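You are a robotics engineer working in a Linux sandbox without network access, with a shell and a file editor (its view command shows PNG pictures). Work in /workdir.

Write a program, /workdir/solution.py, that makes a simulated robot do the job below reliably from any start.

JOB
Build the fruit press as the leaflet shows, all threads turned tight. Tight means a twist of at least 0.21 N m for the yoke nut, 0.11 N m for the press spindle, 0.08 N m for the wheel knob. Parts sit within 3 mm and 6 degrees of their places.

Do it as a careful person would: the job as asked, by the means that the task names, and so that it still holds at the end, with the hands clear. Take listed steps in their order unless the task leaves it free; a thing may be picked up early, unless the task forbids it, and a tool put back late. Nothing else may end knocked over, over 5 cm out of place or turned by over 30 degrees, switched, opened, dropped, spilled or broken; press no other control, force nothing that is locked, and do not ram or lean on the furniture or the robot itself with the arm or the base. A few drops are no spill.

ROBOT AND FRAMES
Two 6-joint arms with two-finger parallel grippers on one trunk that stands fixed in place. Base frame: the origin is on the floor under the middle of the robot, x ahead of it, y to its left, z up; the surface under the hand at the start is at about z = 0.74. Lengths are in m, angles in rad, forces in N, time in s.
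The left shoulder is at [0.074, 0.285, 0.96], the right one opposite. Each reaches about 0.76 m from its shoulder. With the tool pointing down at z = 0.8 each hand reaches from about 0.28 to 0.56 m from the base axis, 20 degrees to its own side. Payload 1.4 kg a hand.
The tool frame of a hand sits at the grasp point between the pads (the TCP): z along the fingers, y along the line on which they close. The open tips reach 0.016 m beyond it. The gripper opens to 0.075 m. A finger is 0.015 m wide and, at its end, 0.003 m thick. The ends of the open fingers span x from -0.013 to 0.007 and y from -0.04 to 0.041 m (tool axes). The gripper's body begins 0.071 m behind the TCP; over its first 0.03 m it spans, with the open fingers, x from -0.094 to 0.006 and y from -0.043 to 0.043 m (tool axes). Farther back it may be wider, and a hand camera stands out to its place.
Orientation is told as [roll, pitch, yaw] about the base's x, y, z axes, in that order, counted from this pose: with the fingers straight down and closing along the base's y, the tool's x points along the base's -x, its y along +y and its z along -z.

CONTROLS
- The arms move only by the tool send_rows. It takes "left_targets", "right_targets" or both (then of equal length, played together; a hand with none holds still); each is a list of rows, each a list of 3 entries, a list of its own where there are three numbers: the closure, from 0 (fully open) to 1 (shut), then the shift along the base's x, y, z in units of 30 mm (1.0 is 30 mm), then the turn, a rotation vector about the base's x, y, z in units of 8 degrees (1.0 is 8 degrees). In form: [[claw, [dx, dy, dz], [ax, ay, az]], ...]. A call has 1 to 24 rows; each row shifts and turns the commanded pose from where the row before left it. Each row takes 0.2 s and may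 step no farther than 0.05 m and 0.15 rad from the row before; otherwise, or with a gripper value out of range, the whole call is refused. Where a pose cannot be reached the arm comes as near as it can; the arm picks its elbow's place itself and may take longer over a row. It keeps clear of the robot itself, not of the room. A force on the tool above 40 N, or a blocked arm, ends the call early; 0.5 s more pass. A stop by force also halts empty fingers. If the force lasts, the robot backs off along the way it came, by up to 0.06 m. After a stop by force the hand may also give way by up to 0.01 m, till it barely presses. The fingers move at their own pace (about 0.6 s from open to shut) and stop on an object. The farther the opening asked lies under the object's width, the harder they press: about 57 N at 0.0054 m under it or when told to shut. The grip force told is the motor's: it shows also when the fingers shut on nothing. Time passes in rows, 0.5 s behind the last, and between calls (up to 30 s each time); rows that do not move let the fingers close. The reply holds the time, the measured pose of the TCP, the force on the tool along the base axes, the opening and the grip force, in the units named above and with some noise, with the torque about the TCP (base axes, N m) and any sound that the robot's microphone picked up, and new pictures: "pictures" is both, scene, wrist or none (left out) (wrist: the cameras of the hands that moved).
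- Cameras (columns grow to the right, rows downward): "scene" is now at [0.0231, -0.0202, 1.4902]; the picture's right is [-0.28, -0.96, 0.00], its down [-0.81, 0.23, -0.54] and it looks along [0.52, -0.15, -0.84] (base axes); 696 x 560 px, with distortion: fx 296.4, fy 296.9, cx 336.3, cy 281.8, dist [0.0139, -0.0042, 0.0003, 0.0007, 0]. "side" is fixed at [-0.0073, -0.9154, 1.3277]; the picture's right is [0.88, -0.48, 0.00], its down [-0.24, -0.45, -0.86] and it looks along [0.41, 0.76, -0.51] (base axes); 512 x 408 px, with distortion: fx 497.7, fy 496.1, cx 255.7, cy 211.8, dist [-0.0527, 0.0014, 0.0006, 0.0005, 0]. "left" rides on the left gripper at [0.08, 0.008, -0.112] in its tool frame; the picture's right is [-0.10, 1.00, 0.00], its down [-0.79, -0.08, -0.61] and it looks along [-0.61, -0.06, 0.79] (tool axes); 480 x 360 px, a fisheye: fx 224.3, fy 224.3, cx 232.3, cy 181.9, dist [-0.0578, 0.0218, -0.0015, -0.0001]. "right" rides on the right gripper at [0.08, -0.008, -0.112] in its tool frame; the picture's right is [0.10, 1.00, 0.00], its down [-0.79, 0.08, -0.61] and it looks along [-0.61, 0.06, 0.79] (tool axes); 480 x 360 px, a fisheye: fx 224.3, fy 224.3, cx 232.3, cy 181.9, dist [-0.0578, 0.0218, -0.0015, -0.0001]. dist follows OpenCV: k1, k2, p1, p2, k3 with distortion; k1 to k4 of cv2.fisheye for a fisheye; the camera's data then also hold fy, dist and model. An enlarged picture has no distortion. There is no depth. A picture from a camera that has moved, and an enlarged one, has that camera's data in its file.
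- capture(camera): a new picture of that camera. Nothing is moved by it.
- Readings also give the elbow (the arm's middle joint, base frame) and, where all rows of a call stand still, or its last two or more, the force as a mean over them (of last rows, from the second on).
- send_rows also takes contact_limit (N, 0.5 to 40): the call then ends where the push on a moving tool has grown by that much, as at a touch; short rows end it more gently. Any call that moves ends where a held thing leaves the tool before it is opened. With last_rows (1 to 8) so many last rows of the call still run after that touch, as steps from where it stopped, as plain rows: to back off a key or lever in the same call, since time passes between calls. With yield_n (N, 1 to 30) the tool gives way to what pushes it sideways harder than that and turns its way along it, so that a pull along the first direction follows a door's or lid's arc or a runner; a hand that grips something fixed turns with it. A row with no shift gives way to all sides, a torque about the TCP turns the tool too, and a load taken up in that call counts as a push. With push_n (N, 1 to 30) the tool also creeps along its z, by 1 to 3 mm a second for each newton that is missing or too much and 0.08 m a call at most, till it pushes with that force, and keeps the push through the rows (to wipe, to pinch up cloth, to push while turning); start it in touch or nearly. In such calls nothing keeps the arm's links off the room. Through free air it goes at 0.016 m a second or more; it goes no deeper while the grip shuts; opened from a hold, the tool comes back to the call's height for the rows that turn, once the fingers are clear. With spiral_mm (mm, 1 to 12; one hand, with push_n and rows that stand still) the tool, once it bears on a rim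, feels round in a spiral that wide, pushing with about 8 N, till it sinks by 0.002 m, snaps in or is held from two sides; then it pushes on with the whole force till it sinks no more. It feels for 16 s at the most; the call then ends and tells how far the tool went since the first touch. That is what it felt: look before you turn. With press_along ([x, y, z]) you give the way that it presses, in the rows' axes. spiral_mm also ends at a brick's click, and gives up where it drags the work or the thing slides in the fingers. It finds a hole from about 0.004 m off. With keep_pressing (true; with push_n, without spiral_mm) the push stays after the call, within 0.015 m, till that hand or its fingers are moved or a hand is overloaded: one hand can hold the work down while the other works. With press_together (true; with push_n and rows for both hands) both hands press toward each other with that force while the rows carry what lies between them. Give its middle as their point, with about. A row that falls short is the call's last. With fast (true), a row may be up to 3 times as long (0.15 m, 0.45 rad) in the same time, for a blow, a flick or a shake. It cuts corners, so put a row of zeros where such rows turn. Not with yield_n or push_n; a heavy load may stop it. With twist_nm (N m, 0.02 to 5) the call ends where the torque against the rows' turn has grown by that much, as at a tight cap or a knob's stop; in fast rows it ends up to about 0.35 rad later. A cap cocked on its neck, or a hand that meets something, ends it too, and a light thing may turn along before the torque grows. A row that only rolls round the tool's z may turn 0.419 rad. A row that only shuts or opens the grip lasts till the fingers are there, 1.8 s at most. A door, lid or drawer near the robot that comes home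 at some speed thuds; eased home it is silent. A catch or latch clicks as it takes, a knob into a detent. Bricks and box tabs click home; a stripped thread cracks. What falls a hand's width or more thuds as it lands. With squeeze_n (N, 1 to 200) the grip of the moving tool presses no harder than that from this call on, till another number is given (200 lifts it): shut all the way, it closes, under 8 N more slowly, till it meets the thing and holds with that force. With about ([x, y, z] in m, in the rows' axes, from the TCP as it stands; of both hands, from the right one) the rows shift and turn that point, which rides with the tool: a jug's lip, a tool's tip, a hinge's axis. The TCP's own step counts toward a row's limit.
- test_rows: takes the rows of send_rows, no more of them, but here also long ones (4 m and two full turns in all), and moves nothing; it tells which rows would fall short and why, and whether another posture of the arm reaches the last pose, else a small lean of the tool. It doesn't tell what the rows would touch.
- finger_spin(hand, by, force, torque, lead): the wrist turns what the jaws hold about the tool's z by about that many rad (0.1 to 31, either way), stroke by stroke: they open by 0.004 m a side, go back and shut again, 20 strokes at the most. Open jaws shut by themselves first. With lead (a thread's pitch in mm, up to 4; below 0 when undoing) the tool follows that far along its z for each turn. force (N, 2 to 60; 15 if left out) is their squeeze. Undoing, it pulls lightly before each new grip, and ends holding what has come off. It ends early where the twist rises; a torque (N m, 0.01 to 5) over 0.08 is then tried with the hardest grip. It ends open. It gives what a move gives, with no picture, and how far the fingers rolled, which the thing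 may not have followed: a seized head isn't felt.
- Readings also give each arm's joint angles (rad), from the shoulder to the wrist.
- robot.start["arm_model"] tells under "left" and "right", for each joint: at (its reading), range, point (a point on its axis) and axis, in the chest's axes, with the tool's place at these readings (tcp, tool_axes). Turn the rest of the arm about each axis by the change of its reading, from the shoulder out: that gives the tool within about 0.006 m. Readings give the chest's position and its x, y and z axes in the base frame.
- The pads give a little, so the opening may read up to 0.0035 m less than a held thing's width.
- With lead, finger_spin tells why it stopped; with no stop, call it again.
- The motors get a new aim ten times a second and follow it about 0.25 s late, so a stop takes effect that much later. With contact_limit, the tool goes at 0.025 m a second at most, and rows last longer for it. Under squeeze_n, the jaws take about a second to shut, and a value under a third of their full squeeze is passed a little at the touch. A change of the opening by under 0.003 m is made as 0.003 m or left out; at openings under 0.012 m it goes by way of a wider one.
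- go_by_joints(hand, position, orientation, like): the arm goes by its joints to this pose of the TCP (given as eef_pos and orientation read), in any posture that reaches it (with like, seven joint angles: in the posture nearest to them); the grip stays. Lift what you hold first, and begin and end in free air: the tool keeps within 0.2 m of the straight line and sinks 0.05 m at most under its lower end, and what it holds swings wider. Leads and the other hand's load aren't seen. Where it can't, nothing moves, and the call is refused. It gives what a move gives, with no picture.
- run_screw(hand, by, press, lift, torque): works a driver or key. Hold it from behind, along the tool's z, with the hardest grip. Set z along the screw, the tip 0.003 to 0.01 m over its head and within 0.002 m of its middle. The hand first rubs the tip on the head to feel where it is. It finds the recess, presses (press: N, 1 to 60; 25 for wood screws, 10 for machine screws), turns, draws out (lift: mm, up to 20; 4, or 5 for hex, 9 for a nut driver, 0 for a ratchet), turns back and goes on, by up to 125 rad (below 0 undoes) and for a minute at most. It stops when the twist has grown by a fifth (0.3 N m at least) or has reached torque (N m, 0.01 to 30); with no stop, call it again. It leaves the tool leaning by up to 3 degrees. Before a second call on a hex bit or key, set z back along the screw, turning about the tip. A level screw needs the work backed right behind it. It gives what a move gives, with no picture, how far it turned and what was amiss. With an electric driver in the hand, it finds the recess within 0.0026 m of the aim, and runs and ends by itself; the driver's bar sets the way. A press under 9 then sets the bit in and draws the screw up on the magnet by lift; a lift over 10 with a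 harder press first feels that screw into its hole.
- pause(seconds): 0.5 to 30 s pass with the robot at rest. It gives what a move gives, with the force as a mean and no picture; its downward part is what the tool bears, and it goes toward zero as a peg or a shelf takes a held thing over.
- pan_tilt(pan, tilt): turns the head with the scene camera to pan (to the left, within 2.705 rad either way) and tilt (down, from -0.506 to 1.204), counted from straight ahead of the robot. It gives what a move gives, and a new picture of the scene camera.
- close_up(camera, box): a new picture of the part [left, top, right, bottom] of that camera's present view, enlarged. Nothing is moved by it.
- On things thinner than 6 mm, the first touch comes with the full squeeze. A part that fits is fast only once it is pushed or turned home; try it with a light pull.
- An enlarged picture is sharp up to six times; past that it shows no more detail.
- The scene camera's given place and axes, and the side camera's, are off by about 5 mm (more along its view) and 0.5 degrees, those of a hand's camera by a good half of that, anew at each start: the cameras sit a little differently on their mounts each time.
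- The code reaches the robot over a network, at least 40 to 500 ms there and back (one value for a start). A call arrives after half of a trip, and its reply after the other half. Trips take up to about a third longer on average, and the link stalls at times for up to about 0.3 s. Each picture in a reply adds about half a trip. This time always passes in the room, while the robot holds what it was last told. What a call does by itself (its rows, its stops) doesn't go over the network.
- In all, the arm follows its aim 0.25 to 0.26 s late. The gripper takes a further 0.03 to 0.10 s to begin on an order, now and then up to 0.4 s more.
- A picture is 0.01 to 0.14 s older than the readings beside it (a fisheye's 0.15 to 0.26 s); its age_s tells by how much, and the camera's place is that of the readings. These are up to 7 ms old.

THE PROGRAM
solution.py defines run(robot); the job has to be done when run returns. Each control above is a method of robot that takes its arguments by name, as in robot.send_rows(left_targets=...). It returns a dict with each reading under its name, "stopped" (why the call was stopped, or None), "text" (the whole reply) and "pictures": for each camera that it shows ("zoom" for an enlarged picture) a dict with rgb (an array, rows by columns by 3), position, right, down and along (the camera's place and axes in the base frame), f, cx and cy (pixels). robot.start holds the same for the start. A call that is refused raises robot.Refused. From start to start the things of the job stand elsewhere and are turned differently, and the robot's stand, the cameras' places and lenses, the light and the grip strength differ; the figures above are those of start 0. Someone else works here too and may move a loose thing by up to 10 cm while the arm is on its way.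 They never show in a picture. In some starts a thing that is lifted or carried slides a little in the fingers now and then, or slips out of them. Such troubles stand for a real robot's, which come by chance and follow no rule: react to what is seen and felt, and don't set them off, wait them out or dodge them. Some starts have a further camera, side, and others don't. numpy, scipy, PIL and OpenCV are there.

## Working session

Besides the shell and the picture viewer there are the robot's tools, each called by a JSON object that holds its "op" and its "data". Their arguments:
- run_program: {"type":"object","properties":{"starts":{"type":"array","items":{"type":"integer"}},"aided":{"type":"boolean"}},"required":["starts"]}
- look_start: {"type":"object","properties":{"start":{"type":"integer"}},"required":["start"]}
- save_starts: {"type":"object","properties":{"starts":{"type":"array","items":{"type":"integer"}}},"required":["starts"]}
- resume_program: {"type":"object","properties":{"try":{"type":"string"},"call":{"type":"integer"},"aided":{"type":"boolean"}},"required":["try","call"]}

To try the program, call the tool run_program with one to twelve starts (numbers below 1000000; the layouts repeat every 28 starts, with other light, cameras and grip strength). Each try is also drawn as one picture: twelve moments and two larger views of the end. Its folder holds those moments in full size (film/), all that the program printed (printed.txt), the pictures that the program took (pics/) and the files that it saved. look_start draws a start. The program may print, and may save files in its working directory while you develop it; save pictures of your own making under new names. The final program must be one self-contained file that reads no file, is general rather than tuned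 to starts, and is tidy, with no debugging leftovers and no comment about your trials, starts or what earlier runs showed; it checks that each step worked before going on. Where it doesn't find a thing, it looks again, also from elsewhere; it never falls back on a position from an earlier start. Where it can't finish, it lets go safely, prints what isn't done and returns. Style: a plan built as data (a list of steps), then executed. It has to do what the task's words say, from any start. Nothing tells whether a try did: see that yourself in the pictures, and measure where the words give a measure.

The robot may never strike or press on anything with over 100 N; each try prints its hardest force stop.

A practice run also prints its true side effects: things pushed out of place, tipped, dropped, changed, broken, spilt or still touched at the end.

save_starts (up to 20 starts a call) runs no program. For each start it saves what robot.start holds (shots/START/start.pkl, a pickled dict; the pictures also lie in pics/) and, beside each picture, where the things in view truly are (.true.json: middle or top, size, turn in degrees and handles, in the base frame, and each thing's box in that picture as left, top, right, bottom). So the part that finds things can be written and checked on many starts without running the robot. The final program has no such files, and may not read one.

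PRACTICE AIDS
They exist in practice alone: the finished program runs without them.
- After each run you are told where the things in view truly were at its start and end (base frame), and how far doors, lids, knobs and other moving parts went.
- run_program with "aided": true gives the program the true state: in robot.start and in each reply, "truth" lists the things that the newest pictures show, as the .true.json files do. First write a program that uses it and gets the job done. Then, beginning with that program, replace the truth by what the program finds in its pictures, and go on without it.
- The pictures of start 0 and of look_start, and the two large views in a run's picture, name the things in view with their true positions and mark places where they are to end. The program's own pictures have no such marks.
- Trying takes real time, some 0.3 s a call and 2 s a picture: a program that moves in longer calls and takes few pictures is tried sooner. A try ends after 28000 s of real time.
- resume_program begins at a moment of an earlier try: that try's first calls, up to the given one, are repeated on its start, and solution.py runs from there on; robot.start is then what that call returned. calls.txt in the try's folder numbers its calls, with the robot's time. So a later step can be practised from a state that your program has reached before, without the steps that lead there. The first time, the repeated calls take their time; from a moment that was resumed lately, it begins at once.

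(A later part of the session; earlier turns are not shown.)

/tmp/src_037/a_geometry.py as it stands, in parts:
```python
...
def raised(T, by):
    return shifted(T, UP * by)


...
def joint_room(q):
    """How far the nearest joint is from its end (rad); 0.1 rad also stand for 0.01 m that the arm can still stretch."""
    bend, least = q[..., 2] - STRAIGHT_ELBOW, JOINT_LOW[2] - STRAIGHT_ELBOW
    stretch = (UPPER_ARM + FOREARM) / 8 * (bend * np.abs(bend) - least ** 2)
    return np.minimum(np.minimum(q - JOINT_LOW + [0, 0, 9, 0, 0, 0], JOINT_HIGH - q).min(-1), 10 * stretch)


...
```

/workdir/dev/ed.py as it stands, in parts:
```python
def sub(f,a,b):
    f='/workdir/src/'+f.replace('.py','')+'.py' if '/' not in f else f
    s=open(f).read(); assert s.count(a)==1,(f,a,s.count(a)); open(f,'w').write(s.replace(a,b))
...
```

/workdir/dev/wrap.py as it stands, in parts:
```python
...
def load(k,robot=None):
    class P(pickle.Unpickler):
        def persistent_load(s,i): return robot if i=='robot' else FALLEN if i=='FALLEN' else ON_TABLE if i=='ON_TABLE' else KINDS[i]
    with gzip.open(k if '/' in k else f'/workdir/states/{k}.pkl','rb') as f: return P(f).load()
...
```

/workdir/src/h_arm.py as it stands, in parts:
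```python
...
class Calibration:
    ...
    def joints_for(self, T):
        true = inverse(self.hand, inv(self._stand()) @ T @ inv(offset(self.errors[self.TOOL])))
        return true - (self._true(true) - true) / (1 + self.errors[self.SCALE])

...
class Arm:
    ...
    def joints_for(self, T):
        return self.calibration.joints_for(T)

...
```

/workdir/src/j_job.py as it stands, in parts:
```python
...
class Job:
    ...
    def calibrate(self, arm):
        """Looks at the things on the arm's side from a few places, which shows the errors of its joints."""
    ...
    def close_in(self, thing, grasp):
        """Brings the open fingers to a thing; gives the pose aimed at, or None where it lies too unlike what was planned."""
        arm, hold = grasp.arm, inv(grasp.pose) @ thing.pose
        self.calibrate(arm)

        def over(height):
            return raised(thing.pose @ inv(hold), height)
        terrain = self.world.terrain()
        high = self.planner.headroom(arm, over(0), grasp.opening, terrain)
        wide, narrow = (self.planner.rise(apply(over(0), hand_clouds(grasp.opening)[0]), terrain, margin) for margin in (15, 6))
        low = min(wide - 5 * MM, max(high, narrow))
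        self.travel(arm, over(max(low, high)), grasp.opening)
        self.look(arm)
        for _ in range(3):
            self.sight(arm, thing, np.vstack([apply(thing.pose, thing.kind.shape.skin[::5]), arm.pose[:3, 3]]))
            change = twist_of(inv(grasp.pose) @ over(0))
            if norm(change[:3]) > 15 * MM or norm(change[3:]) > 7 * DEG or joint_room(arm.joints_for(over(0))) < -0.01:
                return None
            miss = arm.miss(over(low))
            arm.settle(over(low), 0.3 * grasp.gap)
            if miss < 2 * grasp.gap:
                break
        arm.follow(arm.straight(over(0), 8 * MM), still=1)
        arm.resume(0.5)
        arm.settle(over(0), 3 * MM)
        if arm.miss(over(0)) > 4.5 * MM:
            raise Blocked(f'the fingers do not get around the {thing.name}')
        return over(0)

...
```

```bash
cd /workdir; cat src/h_arm.py; cat dev/wrap.py dev/drop.py
```

```text
# ---------------------------------------------------------------- the hand

PAD = np.array([0.5, 0, -10]) * MM      # the middle of the pads
WIDEST = 75 * MM
FINGER_SECTIONS = ((-16, 4, 2.8), (0, 17, 5), (12, 29, 8), (30, 47, 14), (41, 64, 17), (50, 95, 21),
                   (70, 95, 26))        # z, back edge, thickness
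FINGER_OUTLINE = np.array([(35, 0, 28), (25.1, 0, 14), (17.8, 0, 2), (9.2, 0, -8), (4, 0, -13.6), (-7, 0, -13.6),
                           (-7, 2.7, -13.6), (-7, 3.7, -8), (-7, 5, -1), (-7, 6.2, 6), (-7, 7.7, 14), (-7, 11.9, 24)])


def finger_shape(side):
    return Shape([hull([(x, side * y, z) for z, back, thickness in pair for x in (-7, back) for y in (0, thickness)])
                  for pair in zip(FINGER_SECTIONS, FINGER_SECTIONS[1:])])


FINGERS = {side: finger_shape(side) for side in (-1, 1)}
FINGER_TIPS = {side: Shape(FINGERS[side].solids[:1]).cloud(2.5 * MM) for side in (-1, 1)}
FINGER_BACKS = {side: Shape(FINGERS[side].solids[1:]).cloud(6 * MM) for side in (-1, 1)}
PALM = Shape([prism(rectangle(100, 86), 70, 101, place=at(44), show=''), prism(30, 101, 190, place=at(44), show='')])
CAMERA = Shape([prism(rectangle(34, 44), 108, 140, place=at(-86)), prism(rectangle(84, 20), 112, 130, place=at(-28))])
PALM_CLOUD = np.vstack([PALM.cloud(9 * MM), CAMERA.cloud(7 * MM)])


@functools.lru_cache(maxsize=64)
def hand_clouds(opening):
    """Points on the fingertips, and on the rest of the hand."""
    tips, backs = (np.vstack([cloud[side] + [0, side * opening / 2, 0] for side in cloud])
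                   for cloud in (FINGER_TIPS, FINGER_BACKS))
    return tips, np.vstack([backs, PALM_CLOUD])


def clears_robot(hand, joints, opening):
    """Whether the robot will let the hand go there; it goes by the motors to keep it off its body and the upper arm."""
    T, (_, shoulder, elbow, *_), _ = chain(hand, joints)
    points = apply(T, np.vstack(hand_clouds(opening))[::3])
    along = ((points - shoulder) @ (elbow - shoulder) / UPPER_ARM ** 2).clip(0, 1)
    return (norm(points - shoulder - np.outer(along, elbow - shoulder), axis=1).min() > 0.055
            and all(solid.depth(points).max() < -margin * MM for solid, margin in zip(ROBOT.shape.solids, (5, 18, 18))))


# ---------------------------------------------------------------- an arm

class Calibration:
    """Where a hand truly is at given motor angles: a Kalman filter on the arm's errors, fed by the hand's camera."""
    OFFSET, PLAY, SCALE, DRIFT, STAND, TOOL = (slice(6 * k, 6 * k + 6) for k in range(6))
    MIDDLE, PIVOT = np.array([0, 0.3, 1.5, 1.2, 0, 0]), pose((0.45, -0.1, TABLE_Z))
    WANDER = np.array([2, 2.5, 3, 4, 4, 4]) * 1e-3

    def __init__(self, hand):
        self.hand, self.last, self.looks = hand, self.MIDDLE, 0
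        self.errors = np.zeros(36)
        self.errors[self.PLAY] = np.array([-2, -0.5, -2, -2, -2, -2]) * 1e-3
        self.covariance = np.diag(np.r_[np.array([1.2, 1.2, 1.5, 2.5, 2.5, 2.5]) * DEG, [0.003] * 6, [0.008] * 6,
                                        self.WANDER, doubt((6, 6, 1.5), (0.1, 0.1, 0.5)), doubt(1, 0.3)] ** 2)

    def _stand(self):
        return self.PIVOT @ offset(self.errors[self.STAND]) @ inv(self.PIVOT)

    def _true(self, joints):
        e = self.errors
        return joints + e[self.OFFSET] + e[self.DRIFT] + e[self.SCALE] * (joints - self.MIDDLE)

    def pose_at(self, joints):
        return self._stand() @ forward(self.hand, self._true(joints)) @ offset(self.errors[self.TOOL])

    def joints_for(self, T):
        true = inverse(self.hand, inv(self._stand()) @ T @ inv(offset(self.errors[self.TOOL])))
        return true - (self._true(true) - true) / (1 + self.errors[self.SCALE])

    def freedom(self, motors, sides):
        """Readies the filter for a picture; gives how far the hand may be from where it is thought to be."""
        kept = np.ones(36)
        kept[self.DRIFT] = 0.9 * np.exp(-norm(motors - self.last) / 0.6)
        self.errors, self.covariance, self.last = self.errors * kept, self.covariance * np.outer(kept, kept), motors
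        self.covariance[self.DRIFT, self.DRIFT] += np.diag(self.WANDER ** 2 * (1 - kept[self.DRIFT] ** 2))
        joints = motors + self.errors[self.PLAY] * sides
        T = self.pose_at(joints)
        J = np.kron(np.eye(2), T[:3, :3].T) @ jacobian(self.hand, self._true(joints))
        self._rates = np.hstack([J, J * sides, J * (joints - self.MIDDLE), J, adjoint(inv(T) @ self.PIVOT), np.eye(6)])
        return Freedom(T, np.linalg.cholesky(self._rates @ self.covariance @ self._rates.T
                                             + np.diag(doubt(0.1, 0.03) ** 2)))

    def learn(self, sides, free, amounts, covariance):
        """Takes in the fit of the freedom that was given out last."""
        gain = self.covariance @ self._rates.T @ inv(free.spread).T
        seen = free.motion(amounts) @ free.pivot
        for _ in range(2):
            miss = twist_of(inv(self.pose_at(self.last + self.errors[self.PLAY] * sides)) @ seen)
            self.errors = self.errors + gain @ np.linalg.solve(free.spread, miss)
        self.covariance = self.covariance - gain @ (np.eye(6) - covariance) @ gain.T
        self.looks += 1


class Blocked(Failed):
    """A move ended early."""


class FellShort(Blocked):
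    """The arm could not follow the way that it was told."""


class Arm:
    """Moves one arm. Friction and play make each joint trail its command on the side it last moved from."""
    FRICTION = np.array([5, 15, 12, 9, 7, 7]) * 1e-3        # rad
    STIFFNESS = np.array([80, 80, 80, 10, 10, 10])          # N m / rad
    BACK_OFF = np.array([6, 8, 8, 10, 10, 10]) * 1e-3       # rad

    def __init__(self, robot, hand):
        self.robot, self.hand, self.calibration = robot, hand, Calibration(hand)
        self.sides, self.closure, self.parked, self.mount_known = np.zeros(6), 0.0, False, False
        self.held = self.held_width = None      # the thing in the hand, and its width between the pads
        self.hold = self.first_hold = None      # its pose in the hand: as last seen, and as it was taken
        self.take(robot.start)
        self.target = self.farthest = self.joints
        self.aim = self.unladen_aim = forward(hand, self.motors)        # the command, with and without a load's sag
        self.lens = View(robot.start['pictures'][hand])
        self.mount = self.told_mount = inv(self.aim) @ self.lens.pose
        self.way_out = None                     # the joint angles from which it last came down

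    def take(self, reply):
        roll, pitch, yaw = reply[f'{self.hand}_orientation']
        self.motors = inverse(self.hand, pose(reply[f'{self.hand}_eef_pos'], rz(yaw) @ ry(pitch) @ rx(roll)))
        self.opening = reply[f'{self.hand}_width']
        self.force, self.moment = (np.array(reply[f'{self.hand}_{name}']) for name in ('force', 'moment'))
        return reply

    @property
    def play(self):
        return self.calibration.errors[Calibration.PLAY]

    @property
    def joints(self):
        return self.motors + self.play * self.sides

    @property
    def pose(self):
        return self.calibration.pose_at(self.joints)

    @property
    def emptied(self):
        """Whether the thing that it held has slipped out."""
        return self.held is not None and self.opening < self.held_width - 4.5 * MM

    def joints_for(self, T):
        return self.calibration.joints_for(T)

    def _rows(self, command, fast):
        """The rows from the present aim to the pose at these motor angles."""
        goal = forward(self.hand, within_reach(command, 0.08))
        shift, turn = goal[:3, 3] - self.aim[:3, 3], rlog(goal[:3, :3] @ self.aim[:3, :3].T)
        count = int(max(norm(shift) / 0.0495, norm(turn) / 0.149) / (3 if fast else 1)) + 1
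        self.aim, self.unladen_aim = goal, pose(self.unladen_aim[:3, 3] + shift, rexp(turn) @ self.unladen_aim[:3, :3])
        return [[self.closure, (shift / count / 0.03).tolist(), (turn / count / (8 * DEG)).tolist()]] * count

    def _command(self, joints, lead=0.0):
        return joints + (self.FRICTION - self.play) * self.sides + lead

    def lead_for(self, joints, force):
        """How far the commands have to lead these joint angles for the hand to push with that force."""
        return jacobian(self.hand, joints)[:3].T @ force / self.STIFFNESS

    def _send(self, rows, lead=0.0, **options):
        for first in range(0, len(rows), 24):
            reply = self.take(self.robot.send_rows(**{f'{self.hand}_targets': rows[first:first + 24]}, **options))
            if reply['stopped'] or 'out of reach' in reply['text']:
                goal = self.calibration.pose_at(self.target)
                self.resume(1.0, 0.0 if reply['stopped'] else lead)
                self.unladen_aim = self.aim
                if reply['stopped']:
                    self.take(self.robot.pause(seconds=1))
                    raise Blocked(f"the {self.hand} arm {reply['stopped']}")
                if self.miss(goal) > 0.015 or np.any(lead):
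                    raise FellShort(f'the {self.hand} arm falls short')
                return

    def resume(self, share, lead=0.0):
        """After a move through free air: takes the place where the arm came to rest as that of its command."""
        self.aim = blend(self.aim, forward(self.hand, self._command(self.joints, lead)), share)
        self.target = self.farthest = self.joints
        if not self.held:
            self.unladen_aim = self.aim

    def relax(self):
        """Stays in place, but neither pushes nor bears a load any longer."""
        self.aim, self.target, self.farthest = self.unladen_aim, self.joints, self.joints
        self.follow([self.joints])

    def _rest(self):
        return [self.closure, [0, 0, 0], [0, 0, 0]]

    def follow(self, path, exact=True, lead=0.0, still=0, jaws=None, **options):
        """Goes through these joint angles, after setting the jaws. lead is added to the commands, to bear a force."""
        rows, self.parked = [], False
        if jaws is not None:
            self.set_opening(jaws)
            rows.append(self._rest())
        for joints in path:
            sides = np.where((joints - self.farthest) * self.sides < -0.002, -self.sides, self.sides)
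            sides = np.where(sides == 0, np.sign(joints - self.target), sides)
            self.farthest = np.where((joints - self.farthest) * sides > 0, joints, self.farthest)
            turned, self.sides = (sides != self.sides).any(), sides
            if turned and exact:
                rows += self._rows(self._command(self.target, lead), options.get('fast'))
            rows += self._rows(self._command(joints, lead), options.get('fast'))
            self.target = joints
        self._send(rows + [self._rest()] * still, lead=lead, **options)

    def straight(self, T, step=0.02, start=()):
        """The joint angles along a straight way to T from the last target, or from the end of the path start."""
        start = self.calibration.pose_at([self.target, *start][-1])
        twist = twist_of(inv(start) @ T)
        count = int(max(norm(twist[:3]) / step, norm(twist[3:]) / 0.1)) + 1
        path = self.joints_for(np.array([blend(start, T, (k + 1) / count) for k in range(count)]))
        if joint_room(path[-1]) < -0.05:
            raise Failed(f'the {self.hand} arm does not reach that far')
        return list(path[joint_room(path) >= -0.05])

    def line_up(self, T, height, step, beyond=0.0):
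        """The joint angles from T straight up by that height, or till the arm is that far beyond its reach."""
        heights = np.linspace(0, height, int(np.ceil(height / step - 1e-6)) + 1)
        line = self.joints_for(np.array([raised(T, z) for z in heights]))
        return [line[0], *within_reach(line[1:1 + np.argmax(np.r_[joint_room(line[1:]), -9] < -beyond)])]

    def lift(self, height, step=8 * MM):
        self.follow(self.line_up(self.calibration.pose_at(self.target), max(height, 0), step, 0.2)[1:], still=1)

    def back_out(self):
        """Goes back up to where it came down from."""
        top, self.way_out = self.way_out, None
        self.lift(self.calibration.pose_at(top)[2, 3] - self.pose[2, 3])
        self.follow(np.linspace(self.target, top, 8)[1:], exact=False)

    def run_up(self, T):
        """The last two steps to T, such that each joint arrives the way it will go on when the hand is lowered."""
        joints = self.joints_for(T)
        onward = self.joints_for(raised(T, -0.01)) - joints
        sides = np.where(np.abs(onward) > 0.002, np.sign(onward), [1, 1, 1, -1, -1, 1])
        return [joints - sides * self.BACK_OFF, joints]

    def miss(self, T):
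        """How far the pads, and what they hold, are from where they would be with the hand at T."""
        points = np.vstack([PAD, apply(self.hold, self.held.kind.shape.skin[::9])]) if self.held else PAD[None]
        return norm(apply(self.pose, points) - apply(T, points), axis=1).max()

    def arrive(self, path, T):
        """Goes along the path and on to T, which is in free air."""
        self.follow([*path, *self.run_up(T)], exact=False, still=1)
        self.resume(0.4 if self.miss(T) < 2.5 * MM else 0.8)

    def descent(self, T, height):
        """The joint angles from that height over T slowly down to T."""
        line = self.line_up(T, height, 3 * MM, 0.03)
        return [self.run_up(self.calibration.pose_at(line[-1]))[0], *line[::-1]]

    def come_down(self, T, height=12 * MM):
        """Goes to that height over T, and from there down to T."""
        descent = self.descent(T, height)
        top, now = self.calibration.pose_at(descent[1]), self.calibration.pose_at(self.target)
        below = top[2, 3] - now[2, 3]
        way = self.line_up(now, below, max(6 * MM, below / 4), 0.03)[1:] if below > 4 * MM else []
        self.follow([*way, *self.straight(top, start=way[-1:])[:-1], *descent], still=1)

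    def settle(self, T, tolerance, tries=2):
        """Brings the hand to T, which is in free air, till it is within the tolerance."""
        for _ in range(tries):
            if self.miss(T) > tolerance:
                self.come_down(T)
                self.resume(0.3 if self.miss(T) < 2.5 * MM else 0.7)

    def set_opening(self, opening):
        """Takes effect with the next move."""
        self.closure = float(np.clip(1 - opening / WIDEST, 0, 1))

    def jaws(self, opening):
        self.set_opening(opening)
        self._send([self._rest()])

    def cloud(self, opening=None):
        """Points all over the hand and what it holds."""
        held = [apply(self.hold, self.held.kind.shape.skin)] if self.held else []
        return np.vstack([*hand_clouds(opening or self.opening), *held])

    def screens(self):
        """The hand itself, which hides a part of its camera's view."""
        T = self.pose
        return [Item(PALM, T, rides=True)] + [Item(FINGERS[side], T @ pose((0, side * self.opening / 2, 0)), rides=True)
                                              for side in FINGERS]

    def picture(self, points, half):
        """A picture of the hand's camera: the whole, or an enlarged one of that many px around these points."""
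        if points is None:
            view = View(self.robot.capture(camera=self.hand)['pictures'][self.hand])
        else:
            self.lens.pose = self.pose @ self.mount
            pixels, room = self.lens.project(points), np.array([165, 150]) - half
            middle = np.clip((pixels.min(0) + pixels.max(0)) / 2, self.lens.centre - room, self.lens.centre + room)
            box = np.r_[middle - half, middle + half].tolist()
            view = View(self.robot.close_up(camera=self.hand, box=box)['pictures']['zoom'])
        self.motors = inverse(self.hand, view.pose @ inv(self.told_mount))
        view.pose = self.pose @ self.mount
        return view

    def find_fingers(self):
        """Measures how the camera sits on the hand, by the outline of the fingers."""
        self.jaws(0.07)
        view = self.picture(np.array([apply(self.pose, (0, side * 0.04, 0)) for side in FINGERS]), 80)
        outlines = [Item(Shape([wire((FINGER_OUTLINE + [0, self.opening / MM / 2, 0]) * [1, side, 1])]), self.pose)
                    for side in FINGERS]
        camera = freedom(view.pose, (2, 2, 3), 0.2)
        fit = Fit(view, outlines, camera).search()
        if min(item.match for item in outlines) > 0.55:
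            self.mount, self.mount_known = inv(self.pose) @ fit.moved(camera) @ view.pose, True
import lib
from lib import *
import gzip,hashlib,traceback
KINDS={k.name:k for k in vars(lib).values() if isinstance(k,Kind)}
G=dict(n=0,job=None,fits=[],last=None,pic=0)
def log(*a):
    with open('log.txt','a') as f: print(f"[{G['n']}]",*a,file=f)
def crash():
    t=traceback.format_exc(); log(t); print(f"[{G['n']}]",t.strip().split('\n')[-1][:100])
class Proxy:
    def __init__(s,r): s._r=r; s.start=r.start; s.Refused=r.Refused
    def __getattr__(s,name):
        f=getattr(s._r,name)
        def g(**k):
            r=f(**k); G['n']+=1
            if 'left_eef_pos' not in r:
                os.makedirs('looks',exist_ok=True); p=dict(next(iter(r['pictures'].values()))); p['rgb']=cv2.imencode('.png',p['rgb'])[1]; pickle.dump(p,open(f"looks/{G['n']:04d}.pic",'wb')); return r
            G['last']=r; G['nm']=G['n']
            extra=[l for l in r.get('text','').split('\n') if not l.startswith(('left_','right_','time','chest','head')) and 'joints allow' not in l and 'stops so far' not in l and 'icture' not in l and l.strip()]
            if extra or r.get('stopped'): log('TEXT',r.get('stopped'),' | '.join(extra)[:400])
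            return r
        return g
def key(r): return hashlib.md5(repr([r['time'],list(r['left_eef_pos']),list(r['right_eef_pos'])]).encode()).hexdigest()[:12]
def save(tag,extra=None,path=None):
    job=G['job']
    for a in job.arms: a.lens.rgb=a.lens.gx=a.lens.gy=None
    class P(pickle.Pickler):
        def persistent_id(s,o): return 'robot' if isinstance(o,Proxy) else 'FALLEN' if o is FALLEN else 'ON_TABLE' if o is ON_TABLE else o.name if isinstance(o,Kind) and o.name in KINDS else None
    os.makedirs('/workdir/states',exist_ok=True); k=key(G['last'])
    if not path and G.get('n0')==G['n']: return
    with gzip.open(path or f'/workdir/states/{k}.pkl','wb',1) as f: P(f).dump((job,G['nm'],extra))
    if not path: log('STATE',tag,k,'call',G['nm'],'t',G['last']['time'])
def load(k,robot=None):
    class P(pickle.Unpickler):
        def persistent_load(s,i): return robot if i=='robot' else FALLEN if i=='FALLEN' else ON_TABLE if i=='ON_TABLE' else KINDS[i]
    with gzip.open(k if '/' in k else f'/workdir/states/{k}.pkl','rb') as f: return P(f).load()
def hook(cls,name,before=None,after=None):
    f=getattr(cls,name)
    def g(s,*a,**k):
        if before: before(s,*a,**k)
        r=f(s,*a,**k)
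        if after: after(s,r,*a,**k)
        return r
    setattr(cls,name,g)
def fmt(x,d=1): return '('+' '.join(f'{v:.{d}f}' for v in x)+')'
def ms(i): return f'{i.seen}/{i.match*100:.0f}/{i.weakest*100:.0f}'
def sent(a,r,rows,**k):
    T=a.calibration.pose_at(a.target); P=a.pose
    log(f' {a.hand[0]} rows{len(rows)} z{(P[2,3]-TABLE_Z)*1e3:.0f} lag',fmt((apply(P,PAD)-apply(T,PAD))*1e3),fmt(np.degrees(rlog(P[:3,:3]@T[:3,:3].T))),'F',fmt(a.force,0),'M',fmt(a.moment,2),f'w{a.opening*1e3:.1f}')
def refined(f,r,*a,**k):
    if f not in G['fits']: G['fits'].append(f)
def before_look(j,arm,*a,**k):
    if isinstance(arm.robot,Proxy): os.makedirs('looks',exist_ok=True); save('',(arm,a,k),f"looks/{G['n']+1:04d}.pkl")
    G['fits']=[]; G['was']=(arm.pose,arm.hold,{t:t.pose for t in j.world.located()}); G['t0']=time.process_time()
def after_look(j,view,arm,wanted=(),points=None,half=0):
    P,H,was=G['was']; ts=[t for t in j.world.things if t.sighting and t.sighting.seen>=12 and t.located]; ts=sorted(ts,key=lambda t:(t not in wanted,-t.sighting.seen))[:4]
    s=' '.join(f"{t.name.split()[-1]}:{ms(t.sighting)}"+(fmt((t.middle-apply(was[t],t.kind.shape.centre))*1e3) if t in wanted else '') for t in ts)
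    mine=[f for f in G['fits'] if f.camera is None]
    h=f" held {ms(mine[-1].items[0])} d"+fmt(twist_of(pose(-PAD)@arm.hold@inv(H)@pose(PAD))*U) if arm.held and mine else ''
    log(' LOOK',arm.hand[0],'corr',fmt((arm.pose[:3,3]-P[:3,3])*1e3),fmt(np.degrees(rlog(arm.pose[:3,:3]@P[:3,:3].T))),s+h,f"{time.process_time()-G['t0']:.1f}s")
    items=[Item(t.kind.shape,t.pose) for t in j.world.in_view(view)]+([Item(arm.held.kind.shape,arm.pose@arm.hold)] if arm.held else [])
    if items:
        F=Fit(view,items,None,arm.screens()); F._sample()
        if len(F.owner):
            px,nn,_=F._linearise(); wh,st=view.edges_across(px,nn,2.5); F.hits=(np.minimum(2*st,1)*np.exp(-.5*(wh/.9)**2)).max(1)
        os.makedirs('ov',exist_ok=True); cv2.imwrite(f"ov/{G['n']:04d}.jpg",draw(F,1.5),[1,88])
hook(Arm,'_send',after=sent); hook(Fit,'refine',after=refined); hook(Job,'look',before_look,after_look)
def bcarry(j,thing,m): log('CARRY',thing.name,m.take.arm.hand,f'tilt {np.degrees(tilt_of(m.take.pose)):.0f}/{np.degrees(tilt_of(m.give.pose)):.0f} gaps {m.take.gap*1e3:.0f}/{m.give.gap*1e3:.0f} cost {m.cost:.1f} to',m.place.support.name if m.place.support else 'table',fmt(m.place.local[:3,3]*1e3,0)); save('carry')
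def acarry(j,r,thing,m):
    if thing.located: log('PLACED',thing.name,fmt(twist_of(inv(m.place.pose@m.fold)@thing.pose)*U))
hook(Job,'carry',bcarry,acarry)
hook(Job,'put',lambda j,t,m:save('put',(t,m)))
hook(Job,'screw',lambda j,*a:save('screw',a),lambda j,r,t,*a:log('SCREWED',t.name,t.tight))
hook(Job,'pull',lambda j,g,s:(log('PULL',fmt(s*1e3)),save('pull')))
hook(Job,'rake',lambda j,t,g,s:(log('NOTE slide',t.name,g.arm.hand,f'{np.degrees(tilt_of(g.pose)):.0f}',fmt(t.middle*1e3,0),fmt(s*1e3)),save('slide')),lambda j,r,t,g,s:log('NOTE slid',fmt(t.middle*1e3,0)))
hook(Arm,'find_fingers',after=lambda a,r:log('fingers',a.hand,a.mount_known,fmt(a.mount[:3,3]*1e3)))
hook(Job,'find_again',lambda j,s=None:log('MISSING',s and s.name,[t.name for t in j.world.missing()]),lambda j,r,s=None:log('NOTE still missing',[t.name for t in j.world.missing()]))
hook(World,'set_at',after=lambda w,r,t,T,s:log('FOUND' if w.spare is not None else 'found',t.name,fmt(t.middle*1e3,0),f'tilt {np.degrees(tilt_of(t.pose)):.0f}',t.support and t.support.name))
hook(Job,'caught',lambda j,a,T:log('tug'),lambda j,r,a,T:log('NOTE caught',r))
hook(World,'find_side',lambda w,t,v:G.update(side=t.pose),lambda w,r,t,v:log('NOTE side',t.name,'FLIPPED' if t.pose is not G['side'] else 'same',[ms(f.items[0]) for f in G['fits'][-2:]]))
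hook(Arm,'back_out',lambda a:log('NOTE back out',a.hand))
hook(Job,'do',lambda j,s:log('STEP',s.text))
hook(Job,'recover',lambda j,m:(log('NOTE mishap',m),save('recover',str(m))))
def begin(robot):
    robot=Proxy(robot); G['last']=robot.start
    if robot.start['time']==0:
        job=G['job']=Job(robot); job.prepare(); log('missing',[t.name for t in job.world.things if not t.located]); save('prepared'); return job,None
    k=key(robot.start)
    if not os.path.exists(f'/workdir/states/{k}.pkl'):
        c=[(abs(float(l.split()[-1])-robot.start['time']),-int(f.split('/')[-2][:3]),l.split()[3]) for f in glob.glob(f'/workdir/runs/*_start{START()}/log.txt') for l in open(f) if '] STATE' in l]
        k=min(c)[2]; log('nearest state',min(c))
    job,G['n'],extra=load(k,robot); G['job']=job; G['n0']=G['nm']=G['n']
    old(job,START())
    for a in job.arms:
        m=a.motors; a.take(robot.start); log('resumed',fmt(np.degrees(a.motors-m),2))
    return job,extra

def START(): return int(os.getcwd().split('start')[-1].split('_')[0])
class Replay:
    def __init__(s,d,n): s.d,s.n=d,n
    def pic(s):
        p=pickle.load(open(f'{s.d}/looks/{s.n:04d}.pic','rb')); p['rgb']=cv2.imdecode(p['rgb'],1); s.n+=1; return p
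    def capture(s,camera): return {'pictures':{camera:s.pic()}}
    def close_up(s,**k): return {'pictures':{'zoom':s.pic()}}
def replay(d,n):
    job,_,(arm,a,k)=load(f'{d}/looks/{n:04d}.pkl',Replay(d,n)); G['job']=job; G['n']=n; old(job,int(d.split('start')[-1].split('_')[0])); return job,arm,a,k
def old(job,n):
    for a in job.arms:
        if not hasattr(a,'told_mount'):
            class R: start=pickle.load(open(f'/workdir/shots/{n}/start.pkl','rb'))
            a.told_mount=Arm(R,a.hand).told_mount; a.way_out=None
    if not hasattr(job,'base_moves'): job.base_moves=0
# dev only: lets a carried thing go after some rows, to practise finding it
from wrap import *
send0=Arm._send
def send(a,rows,**k):
    n=G.get('drop')
    if n is None or not a.held: return send0(a,rows,**k)
    if n>=len(rows): G['drop']=n-len(rows); return send0(a,rows,**k)
    G['drop']=None; c=1-(a.held_width+5*MM)/WIDEST
    try: send0(a,rows[:n]+[[c]+r[1:] for r in rows[n:n+2]]+[[1,[0,0,0],[0,0,0]]]*3,**k)
    except Blocked: pass
    a.resume(1.0); a.unladen_aim=a.aim; a.take(a.robot.pause(seconds=1)); log('NOTE dropped',a.held.name,'from',fmt((apply(a.pose@a.hold,a.held.kind.shape.centre)-UP*TABLE_Z)*1e3,0))
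    raise Blocked('dropped')
Arm._send=send
def bfind(w,views):
    if w.spare is None: return
    os.makedirs('finds',exist_ok=True)
    vs=[(dict(rgb=cv2.imencode('.png',view.rgb)[1],f=view.focal[0],fy=view.focal[1],cx=view.centre[0],cy=view.centre[1],model=view.model,dist=view.dist,position=view.pose[:3,3],right=view.pose[:3,0],down=view.pose[:3,1],along=view.pose[:3,2]),[(i.shape is PALM,i.pose) for i in view.screens]) for view in views]
    save('',vs,f"finds/{G['n']:04d}.pkl")
hook(World,'find_missing',bfind)
def show_truth(robot,p):
    t=robot._r.capture(camera='scene').get('truth') or []; G['n']+=1
    t=sorted([x for x in t if 'centre' in x],key=lambda x:norm(np.array(x['centre'][:2])-p[:2]))[:6]
    for x in t: log('TRUTH',{k:v for k,v in x.items() if k!='box'})
```

```bash
cd /workdir; grep -n -E '^\[(17[0-9]|18[0-9]|19[0-9]|20[0-8])\]' runs/039_start44/log.txt | cut -c1-220 | head -70
```

```text
122:[170]  r rows4 z41 lag (7.4 1.9 1.8) (0.3 -1.3 0.1) F (2 -1 -3) M (0.11 0.27 0.00) w3.3
123:[171]  r rows1 z43 lag (5.4 0.9 3.0) (0.1 -1.0 0.2) F (1 1 -1) M (-0.02 -0.07 0.00) w24.3
124:[172]  r rows5 z65 lag (3.4 -0.1 4.1) (-0.2 -0.5 0.2) F (-0 -1 -1) M (0.02 -0.03 0.04) w24.3
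125:[173]  LOOK r corr (-2.0 0.9 -3.1) (0.3 0.7 0.1) base:1056/52/37(1.0 -1.9 0.0) sieve:292/31/20 nut:79/13/8 knob:54/11/5 0.2s
126:[173] STEP lay the sieve in the dish
127:[173] CARRY sieve left tilt 0/0 gaps 10/10 cost 3.6 to press base (0 0 22)
128:[173] STATE carry 15c19028d341 call 172 t 295.5
129:[174]  r rows4 z130 lag (2.8 -0.0 3.5) (-0.2 -0.6 0.3) F (-0 -0 -1) M (0.00 0.00 0.00) w24.3
130:[175]  r rows17 z550 lag (-4.2 -3.0 7.8) (-0.3 -1.4 -0.5) F (1 -1 2) M (-0.02 0.03 0.05) w24.3
131:[176]  l rows11 z262 lag (1.4 -4.0 1.2) (-0.5 0.3 0.0) F (-0 -1 1) M (0.03 0.00 -0.01) w69.9
132:[177]  LOOK l corr (-2.1 -4.2 7.2) (-2.5 -1.8 0.7) sieve:279/49/46 base:204/51/49 wheel:151/51/46 rack:133/65/49 0.3s
133:[178]  l rows9 z208 lag (0.3 -0.9 -3.4) (0.2 0.3 -0.1) F (4 -3 0) M (-0.01 0.02 0.00) w69.9
134:[179]  LOOK l corr (-1.6 0.4 -9.4) (-0.0 -0.3 0.1) base:325/61/57 sieve:274/53/50 wheel:180/58/49 rack:170/75/51 0.3s
135:[180]  l rows12 z211 lag (-0.4 2.3 -0.5) (-0.2 0.3 0.5) F (-1 -0 1) M (0.06 0.04 -0.04) w69.9
136:[181]  LOOK l corr (-0.6 -2.8 2.8) (-0.3 -0.0 0.2) sieve:451/54/53 wheel:270/66/61 base:216/65/57 hoop:146/76/61 0.3s
137:[182]  l rows15 z51 lag (-1.4 2.0 2.3) (-0.0 0.1 0.0) F (-0 -0 2) M (0.05 0.01 -0.01) w35.1
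138:[183]  LOOK l corr (0.0 1.2 -3.0) (0.1 0.2 -0.1) sieve:1052/57/55 block:69/75/69 hoop:40/73/54 nut:38/55/46 0.3s
139:[184]  LOOK l corr (0.2 0.6 -0.7) (-0.1 0.1 0.0) sieve:2107/70/69(0.4 0.3 0.0) knob:20/68/44 nut:13/72/68 0.2s
140:[185]  l rows12 z43 lag (-0.1 1.0 -0.6) (-0.0 -0.0 -0.1) F (0 0 1) M (0.05 0.01 0.00) w35.1
141:[186]  l rows4 z21 lag (-0.6 1.1 0.1) (0.1 0.1 0.0) F (3 -0 0) M (0.03 0.04 -0.01) w35.1
142:[187]  l rows1 z20 lag (0.5 0.1 -1.6) (0.0 0.0 -0.0) F (-4 1 2) M (-0.10 -0.30 -0.05) w14.4
143:[187] STATE put d2881fe2b86a call 187 t 328.2
144:[188]  l rows4 z59 lag (-5.4 0.9 -10.4) (0.0 2.1 0.2) F (0 -1 -4) M (0.03 0.07 0.00) w14.4
145:[189]  l rows23 z47 lag (-3.6 -3.3 -3.4) (-0.5 0.7 -0.3) F (-0 -1 1) M (-0.03 0.18 -0.09) w14.4
146:[190]  LOOK l corr (-3.0 2.8 -3.2) (0.5 -0.0 -0.5) base:933/63/55(0.9 0.8 0.0) 5:60/43/43 rack:58/68/65 4:16/81/65 held 1996/69/64 d(0.0 -0.1 -0.5 0.7 -1.4 0.0) 0.4s
147:[191]  l rows9 z42 lag (-4.0 6.5 -8.7) (1.7 1.1 0.3) F (3 -3 -3) M (0.22 0.09 0.02) w14.4
148:[192]  l rows5 z55 lag (1.3 0.9 4.0) (-0.1 -0.1 -0.2) F (-0 -1 -3) M (0.13 0.01 -0.03) w14.4
149:[193]  LOOK l corr (-2.2 1.6 -0.1) (0.1 0.3 -0.2) base:945/66/57(0.5 -0.4 0.0) 5:69/52/48 rack:68/69/67 4:21/76/62 held 2002/68/64 d(-0.0 -0.0 0.0 -0.1 0.0 -0.0) 0.4s
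150:[194]  l rows5 z46 lag (-0.8 4.3 6.9) (0.5 0.0 -0.0) F (-0 -0 -0) M (0.18 0.09 -0.02) w14.4
151:[195]  l rows5 z46 lag (-0.9 4.5 7.0) (0.3 -0.2 0.1) F (-0 0 -1) M (0.15 0.07 -0.03) w14.4
152:[196]  l rows5 z47 lag (-0.6 3.5 8.4) (0.0 -0.2 0.1) F (2 -3 1) M (0.22 0.11 -0.04) w14.4
153:[196] STATE put fdae13744689 call 196 t 348.1
154:[196] NOTE back out left
155:[197]  l rows2 z46 lag (0.7 1.8 6.2) (-0.2 -0.3 0.0) F (2 -3 -1) M (0.18 0.05 -0.02) w14.4
156:[198]  l rows7 z49 lag (1.2 3.3 1.1) (0.3 0.1 0.0) F (1 -1 -4) M (0.14 0.02 0.04) w14.4
157:[199]  l rows24 z31 lag (-5.3 -1.0 -3.9) (0.8 0.8 0.4) F (-1 0 -2) M (0.06 0.15 -0.01) w14.4
158:[200]  LOOK l corr (-0.2 -1.2 1.4) (-0.3 -0.2 0.2)  held 2007/70/67 d(0.0 0.0 0.0 -0.3 -0.3 -0.0) 0.2s
159:[201]  l rows9 z19 lag (0.7 1.1 2.1) (-0.1 -0.1 0.1) F (-0 0 1) M (0.17 0.06 -0.03) w14.4
160:[202]  l rows2 z19 lag (0.7 1.1 2.0) (-0.1 -0.1 0.1) F (-0 1 0) M (0.15 0.02 -0.01) w14.4
161:[203]  l rows1 z19 lag (-0.6 -0.2 -0.4) (-0.0 0.3 0.0) F (-3 1 2) M (0.16 -0.11 -0.05) w14.4
162:[204]  l rows1 z17 lag (-1.0 0.2 -2.3) (0.0 0.4 0.0) F (-1 0 3) M (0.03 -0.04 -0.04) w34.5
163:[205]  l rows7 z52 lag (1.5 -0.3 0.6) (-0.0 0.3 0.1) F (-0 1 -1) M (-0.02 0.03 -0.05) w34.5
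164:[206]  LOOK l corr (-0.0 -1.2 2.5) (-0.2 -0.1 -0.0) sieve:2135/72/72(-0.2 0.3 0.0) 0.3s
165:[206] NOTE mishap the left arm does not reach that far
166:[206] STATE recover 867c1641b2ae call 205 t 368.1
167:[206] CARRY sieve left tilt 30/30 gaps 10/10 cost 4.7 to press base (0 0 22)
168:[206] STATE carry 867c1641b2ae call 205 t 368.1
169:[207]  l rows5 z119 lag (-0.5 2.1 -7.3) (0.2 1.1 0.4) F (-2 0 -2) M (0.00 -0.03 -0.01) w34.5
170:[208]  l rows24 z50 lag (-0.9 -2.6 -0.3) (0.1 0.1 -0.2) F (1 0 1) M (0.05 0.03 0.00) w34.5
```

```bash
cd /workdir; cat src/a_geometry.py | sed -n 95,185p; cat > dev/t1.py <<'E'
from wrap import *
for k in ('15c19028d341','d2881fe2b86a','fdae13744689'):
    job,n,extra=load(k); w=job.world; a=job.arms[0] if job.arms[0].hand=='left' else job.arms[1]
    print(k,n,w.base.middle, a.calibration.looks)
    if extra:
        t,m=extra
        for h in (0,0.01,0.02,0.03):
            j=a.joints_for(raised(m.give.pose,h)); print(h,j.round(2),joint_room(j).round(3))
        print(a.calibration.errors[:6].round(3), a.calibration.errors[24:30].round(3))
E
cd dev; export OMP_NUM_THREADS=1 OPENBLAS_NUM_THREADS=1; python3 t1.py
```

```text
def blend(A, B, share):
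    turn = rlog(B[:3, :3] @ A[:3, :3].T)
    return pose(A[:3, 3] + share * (B[:3, 3] - A[:3, 3]), rexp(share * turn) @ A[:3, :3])


def yaw_of(T):
    return np.arctan2(T[1, 0] - T[0, 1], T[0, 0] + T[1, 1])


def tilt_of(T):
    return np.arccos(np.clip(T[2, 2], -1, 1))


def wrap(angle, period=2 * np.pi):
    return (angle + period / 2) % period - period / 2


def heading(angle):
    return np.array([np.cos(angle), np.sin(angle), 0.0])


def bearing(vector):
    return np.arctan2(vector[1], vector[0])


# ---------------------------------------------------------------- arm kinematics
# Joints, alike for both arms: azimuth, shoulder, elbow, wrist pitch, wrist side tilt, roll.

SHOULDER = {'left': np.array([0.06, 0.3, 0.96]), 'right': np.array([0.06, -0.3, 0.96])}
WRIST = np.array([0.044, 0.0, 0.1663])
UPPER_ARM, FOREARM, FOREARM_BEND, WRIST_LINK = 0.264, np.hypot(0.245, 0.06), np.arctan2(0.245, 0.06), 0.074
STRAIGHT_ELBOW = np.pi / 2 - FOREARM_BEND
JOINT_LOW = np.array([-2.58, -1.5359, STRAIGHT_ELBOW + 0.3, -1.5359, -1.5359, -2.0595])
JOINT_HIGH = np.array([2.58, 2.0595, 3.0543, 1.5359, 1.5359, 2.0595])
BENDING = np.array([0, -0.5, 1, -0.5, 0, 0])        # how the elbow bends under a steady hand


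def chain(hand, q):
    """The hand's pose, and a point on and the direction of each joint's axis."""
    turn, pitch = rz(q[0]), q[1] + q[2] + q[3] - np.pi
    shoulder = SHOULDER[hand] + turn @ [0.02, 0, 0]
    elbow = shoulder + turn @ ry(q[1]) @ UP * UPPER_ARM
    knuckle = elbow + turn @ ry(q[1] + q[2] - STRAIGHT_ELBOW) @ UP * FOREARM
    link = turn @ ry(pitch)
    wrist = knuckle - link[:, 2] * WRIST_LINK
    R = link @ rx(q[4]) @ rz(q[5])
    points = np.array([SHOULDER[hand], shoulder, elbow, knuckle, wrist, wrist])
    axes = np.array([UP, turn[:, 1], turn[:, 1], turn[:, 1], link[:, 0], R[:, 2]])
    return pose(wrist - R @ WRIST, R), points, axes


def forward(hand, q):
    return chain(hand, q)[0]


def jacobian(hand, q):
    """How the grasp point moves and the hand turns with each joint, in the base's axes."""
    T, points, axes = chain(hand, q)
    return np.vstack([np.cross(axes, T[:3, 3] - points).T, axes.T])


def inverse(hand, T):
    """Joint angles for one or many poses of the hand; beyond the arm's length the elbow comes out bent backwards."""
    wrist = T[..., :3, 3] + T[..., :3, :3] @ WRIST - SHOULDER[hand]
    azimuth = np.arctan2(wrist[..., 1], wrist[..., 0])
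    c, s = np.cos(azimuth)[..., None], np.sin(azimuth)[..., None]
    outward, across = c * T[..., 0, :3] + s * T[..., 1, :3], c * T[..., 1, :3] - s * T[..., 0, :3]
    pitch = np.arctan2(outward[..., 2], T[..., 2, 2])
    x = np.hypot(wrist[..., 0], wrist[..., 1]) - 0.02 + WRIST_LINK * np.sin(pitch)
    z = wrist[..., 2] + WRIST_LINK * np.cos(pitch)
    cosine = (x * x + z * z - UPPER_ARM ** 2 - FOREARM ** 2) / (2 * UPPER_ARM * FOREARM)
    bend = np.arccos(np.clip(cosine, -1, 1)) - np.sqrt(np.maximum(2 * cosine - 2, 0))
    shoulder = np.arctan2(x, z) - np.arctan2(FOREARM * np.sin(bend), UPPER_ARM + FOREARM * np.cos(bend))
    elbow = bend + STRAIGHT_ELBOW
    return np.stack([azimuth, shoulder, elbow, pitch + np.pi - shoulder - elbow,
                     -np.arcsin(np.clip(across[..., 2], -1, 1)), np.arctan2(across[..., 0], across[..., 1])], -1)


def joint_room(q):
    """How far the nearest joint is from its end (rad); 0.1 rad also stand for 0.01 m that the arm can still stretch."""
    bend, least = q[..., 2] - STRAIGHT_ELBOW, JOINT_LOW[2] - STRAIGHT_ELBOW
    stretch = (UPPER_ARM + FOREARM) / 8 * (bend * np.abs(bend) - least ** 2)
    return np.minimum(np.minimum(q - JOINT_LOW + [0, 0, 9, 0, 0, 0], JOINT_HIGH - q).min(-1), 10 * stretch)


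def within_reach(q, straighter=0.0):
    """The nearest joint angles that the arm can take, if the elbow may be that much straighter than otherwise."""
    low = JOINT_LOW - [0, 0, straighter, 0, 0, 0]
    return np.clip(q + BENDING * np.maximum(0, low[2] - q[..., 2:3]), low, JOINT_HIGH)
15c19028d341 172 [ 0.4239 -0.1498  0.826 ] 0
d2881fe2b86a 187 [ 0.4306 -0.1468  0.826 ] 5
0 [-0.92  1.26  0.62  1.31  0.02 -2.  ] 0.033
0.01 [-0.92  1.25  0.58  1.34  0.02 -2.  ] 0.018
0.02 [-0.92  1.25  0.55  1.38  0.02 -2.  ] 0.002
0.03 [-0.92  1.26  0.49  1.43  0.02 -2.  ] -0.016
[-0.002  0.004 -0.016 -0.035 -0.02   0.016] [-0.009  0.005 -0.     0.    -0.001  0.004]
fdae13744689 196 [ 0.432  -0.1464  0.826 ] 7
0 [-0.43  1.1   1.01  1.07  0.02 -1.51] 0.324
0.01 [-0.43  1.09  1.    1.09  0.02 -1.51] 0.313
0.02 [-0.43  1.07  0.99  1.12  0.02 -1.51] 0.3
0.03 [-0.43  1.06  0.97  1.15  0.02 -1.51] 0.285
[-0.004  0.004 -0.025 -0.025 -0.022  0.024] [-0.008  0.008 -0.002  0.001 -0.002 -0.   ]
```

```bash
cd /workdir/dev; export OMP_NUM_THREADS=1 OPENBLAS_NUM_THREADS=1; cat > e_.py <<'E'
from ed import *
sub('j_job','''        """Brings the open fingers to a thing; gives the pose aimed at, or None where it lies too unlike what was planned."""
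        arm, hold = grasp.arm, inv(grasp.pose) @ thing.pose
        self.calibrate(arm)
''','''        """Brings the open fingers to a thing; gives the pose aimed at, or None where what it sees calls for a new plan."""
        arm, hold = grasp.arm, inv(grasp.pose) @ thing.pose
        if arm.calibration.looks < 2:
            self.calibrate(arm)
            return None
''')
E
python3 e_.py; cat lib.py | head -20; cd ..; ls runs | tr '\n' ' '; cat src/f_world.py | head -5; for d in runs/037_start31 runs/037_start41 runs/037_start44; do tail -1 $d/calls.txt | cut -c1-100; done
```

```text
import sys,glob,json,pickle,time,os
for _f in sorted(glob.glob('/workdir/src/*.py')): exec(compile(open(_f).read(),_f,'exec'))
np.set_printoptions(precision=4,suppress=True,linewidth=170)
U=np.r_[[1000]*3,[57.3]*3]
def loadpic(path):
    if path.endswith('.png'): path=path[:-4]
    p=json.load(open(path+'.json')); p['rgb']=cv2.imread(path+'.png')[...,::-1].copy(); return p
def draw(F,k=2,gamma=0.7,im=None):
    if im is None: im=cv2.resize((255*(F.view.rgb[...,::-1]/255.)**gamma).astype('uint8'),None,fx=k,fy=k,interpolation=cv2.INTER_CUBIC)
    if len(getattr(F,'owner',[])):
        px=F.view.project(F._points()[0]); hits=F.hits if len(getattr(F,'hits',[]))==len(px) else np.zeros(len(px))
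        for u,h in zip(px,hits):
            cv2.circle(im,tuple(int(v) for v in ((u+.5)*k-.5)*16),12,(0,255,0) if h>.5 else (0,0,255),-1,cv2.LINE_AA,4)
    return im
def truth(s): 
    out={}
    for f in glob.glob(f'/workdir/shots/{s}/pics/*.true.json'):
        t=json.load(open(f)); 
        for x in (t if isinstance(t,list) else t['things']): out[x['name'],tuple(x['centre'])]=x
    return list(out.values())
002_start0 003_start0 004_start0 005_start0 006_start0 007_start0 008_start0 008_start1 008_start10 008_start11 008_start2 008_start3 008_start4 008_start5 008_start6 008_start7 008_start8 008_start9 009_start0 010_start0 010_start1 010_start2 010_start3 011_start12 011_start13 011_start14 011_start15 011_start16 011_start17 011_start18 011_start19 012_start0 012_start3 012_start5 012_start7 013_start5 014_start2 014_start5 015_start2 016_start2 017_start0 017_start2 017_start3 017_start5 018_start0 018_start2 018_start3 018_start5 019_start3 020_start3 021_start3 022_start3 023_start3 024_start3 025_start3 026_start3 027_start3 028_start3 029_start0 029_start2 029_start3 029_start4 030_start12 030_start13 030_start5 030_start7 031_start0 031_start12 031_start13 031_start7 032_start0 032_start13 032_start2 032_start3 033_start0 033_start12 033_start2 033_start7 034_start30 034_start33 034_start35 034_start36 035_start0 035_start2 035_start30 035_start7 036_start28 036_start29 036_start32 036_start34 036_start37 036_start38 036_start40 036_start42 036_start43 036_start45 036_start46 036_start47 037_start31 037_start39 037_start41 037_start44 039_start44 

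# ---------------------------------------------------------------- what is where

def doubt(shift_mm, turn_deg):
748 1576.0 s send_rows
849 1891.6 s send_rows
898 2115.3 s send_rows
```

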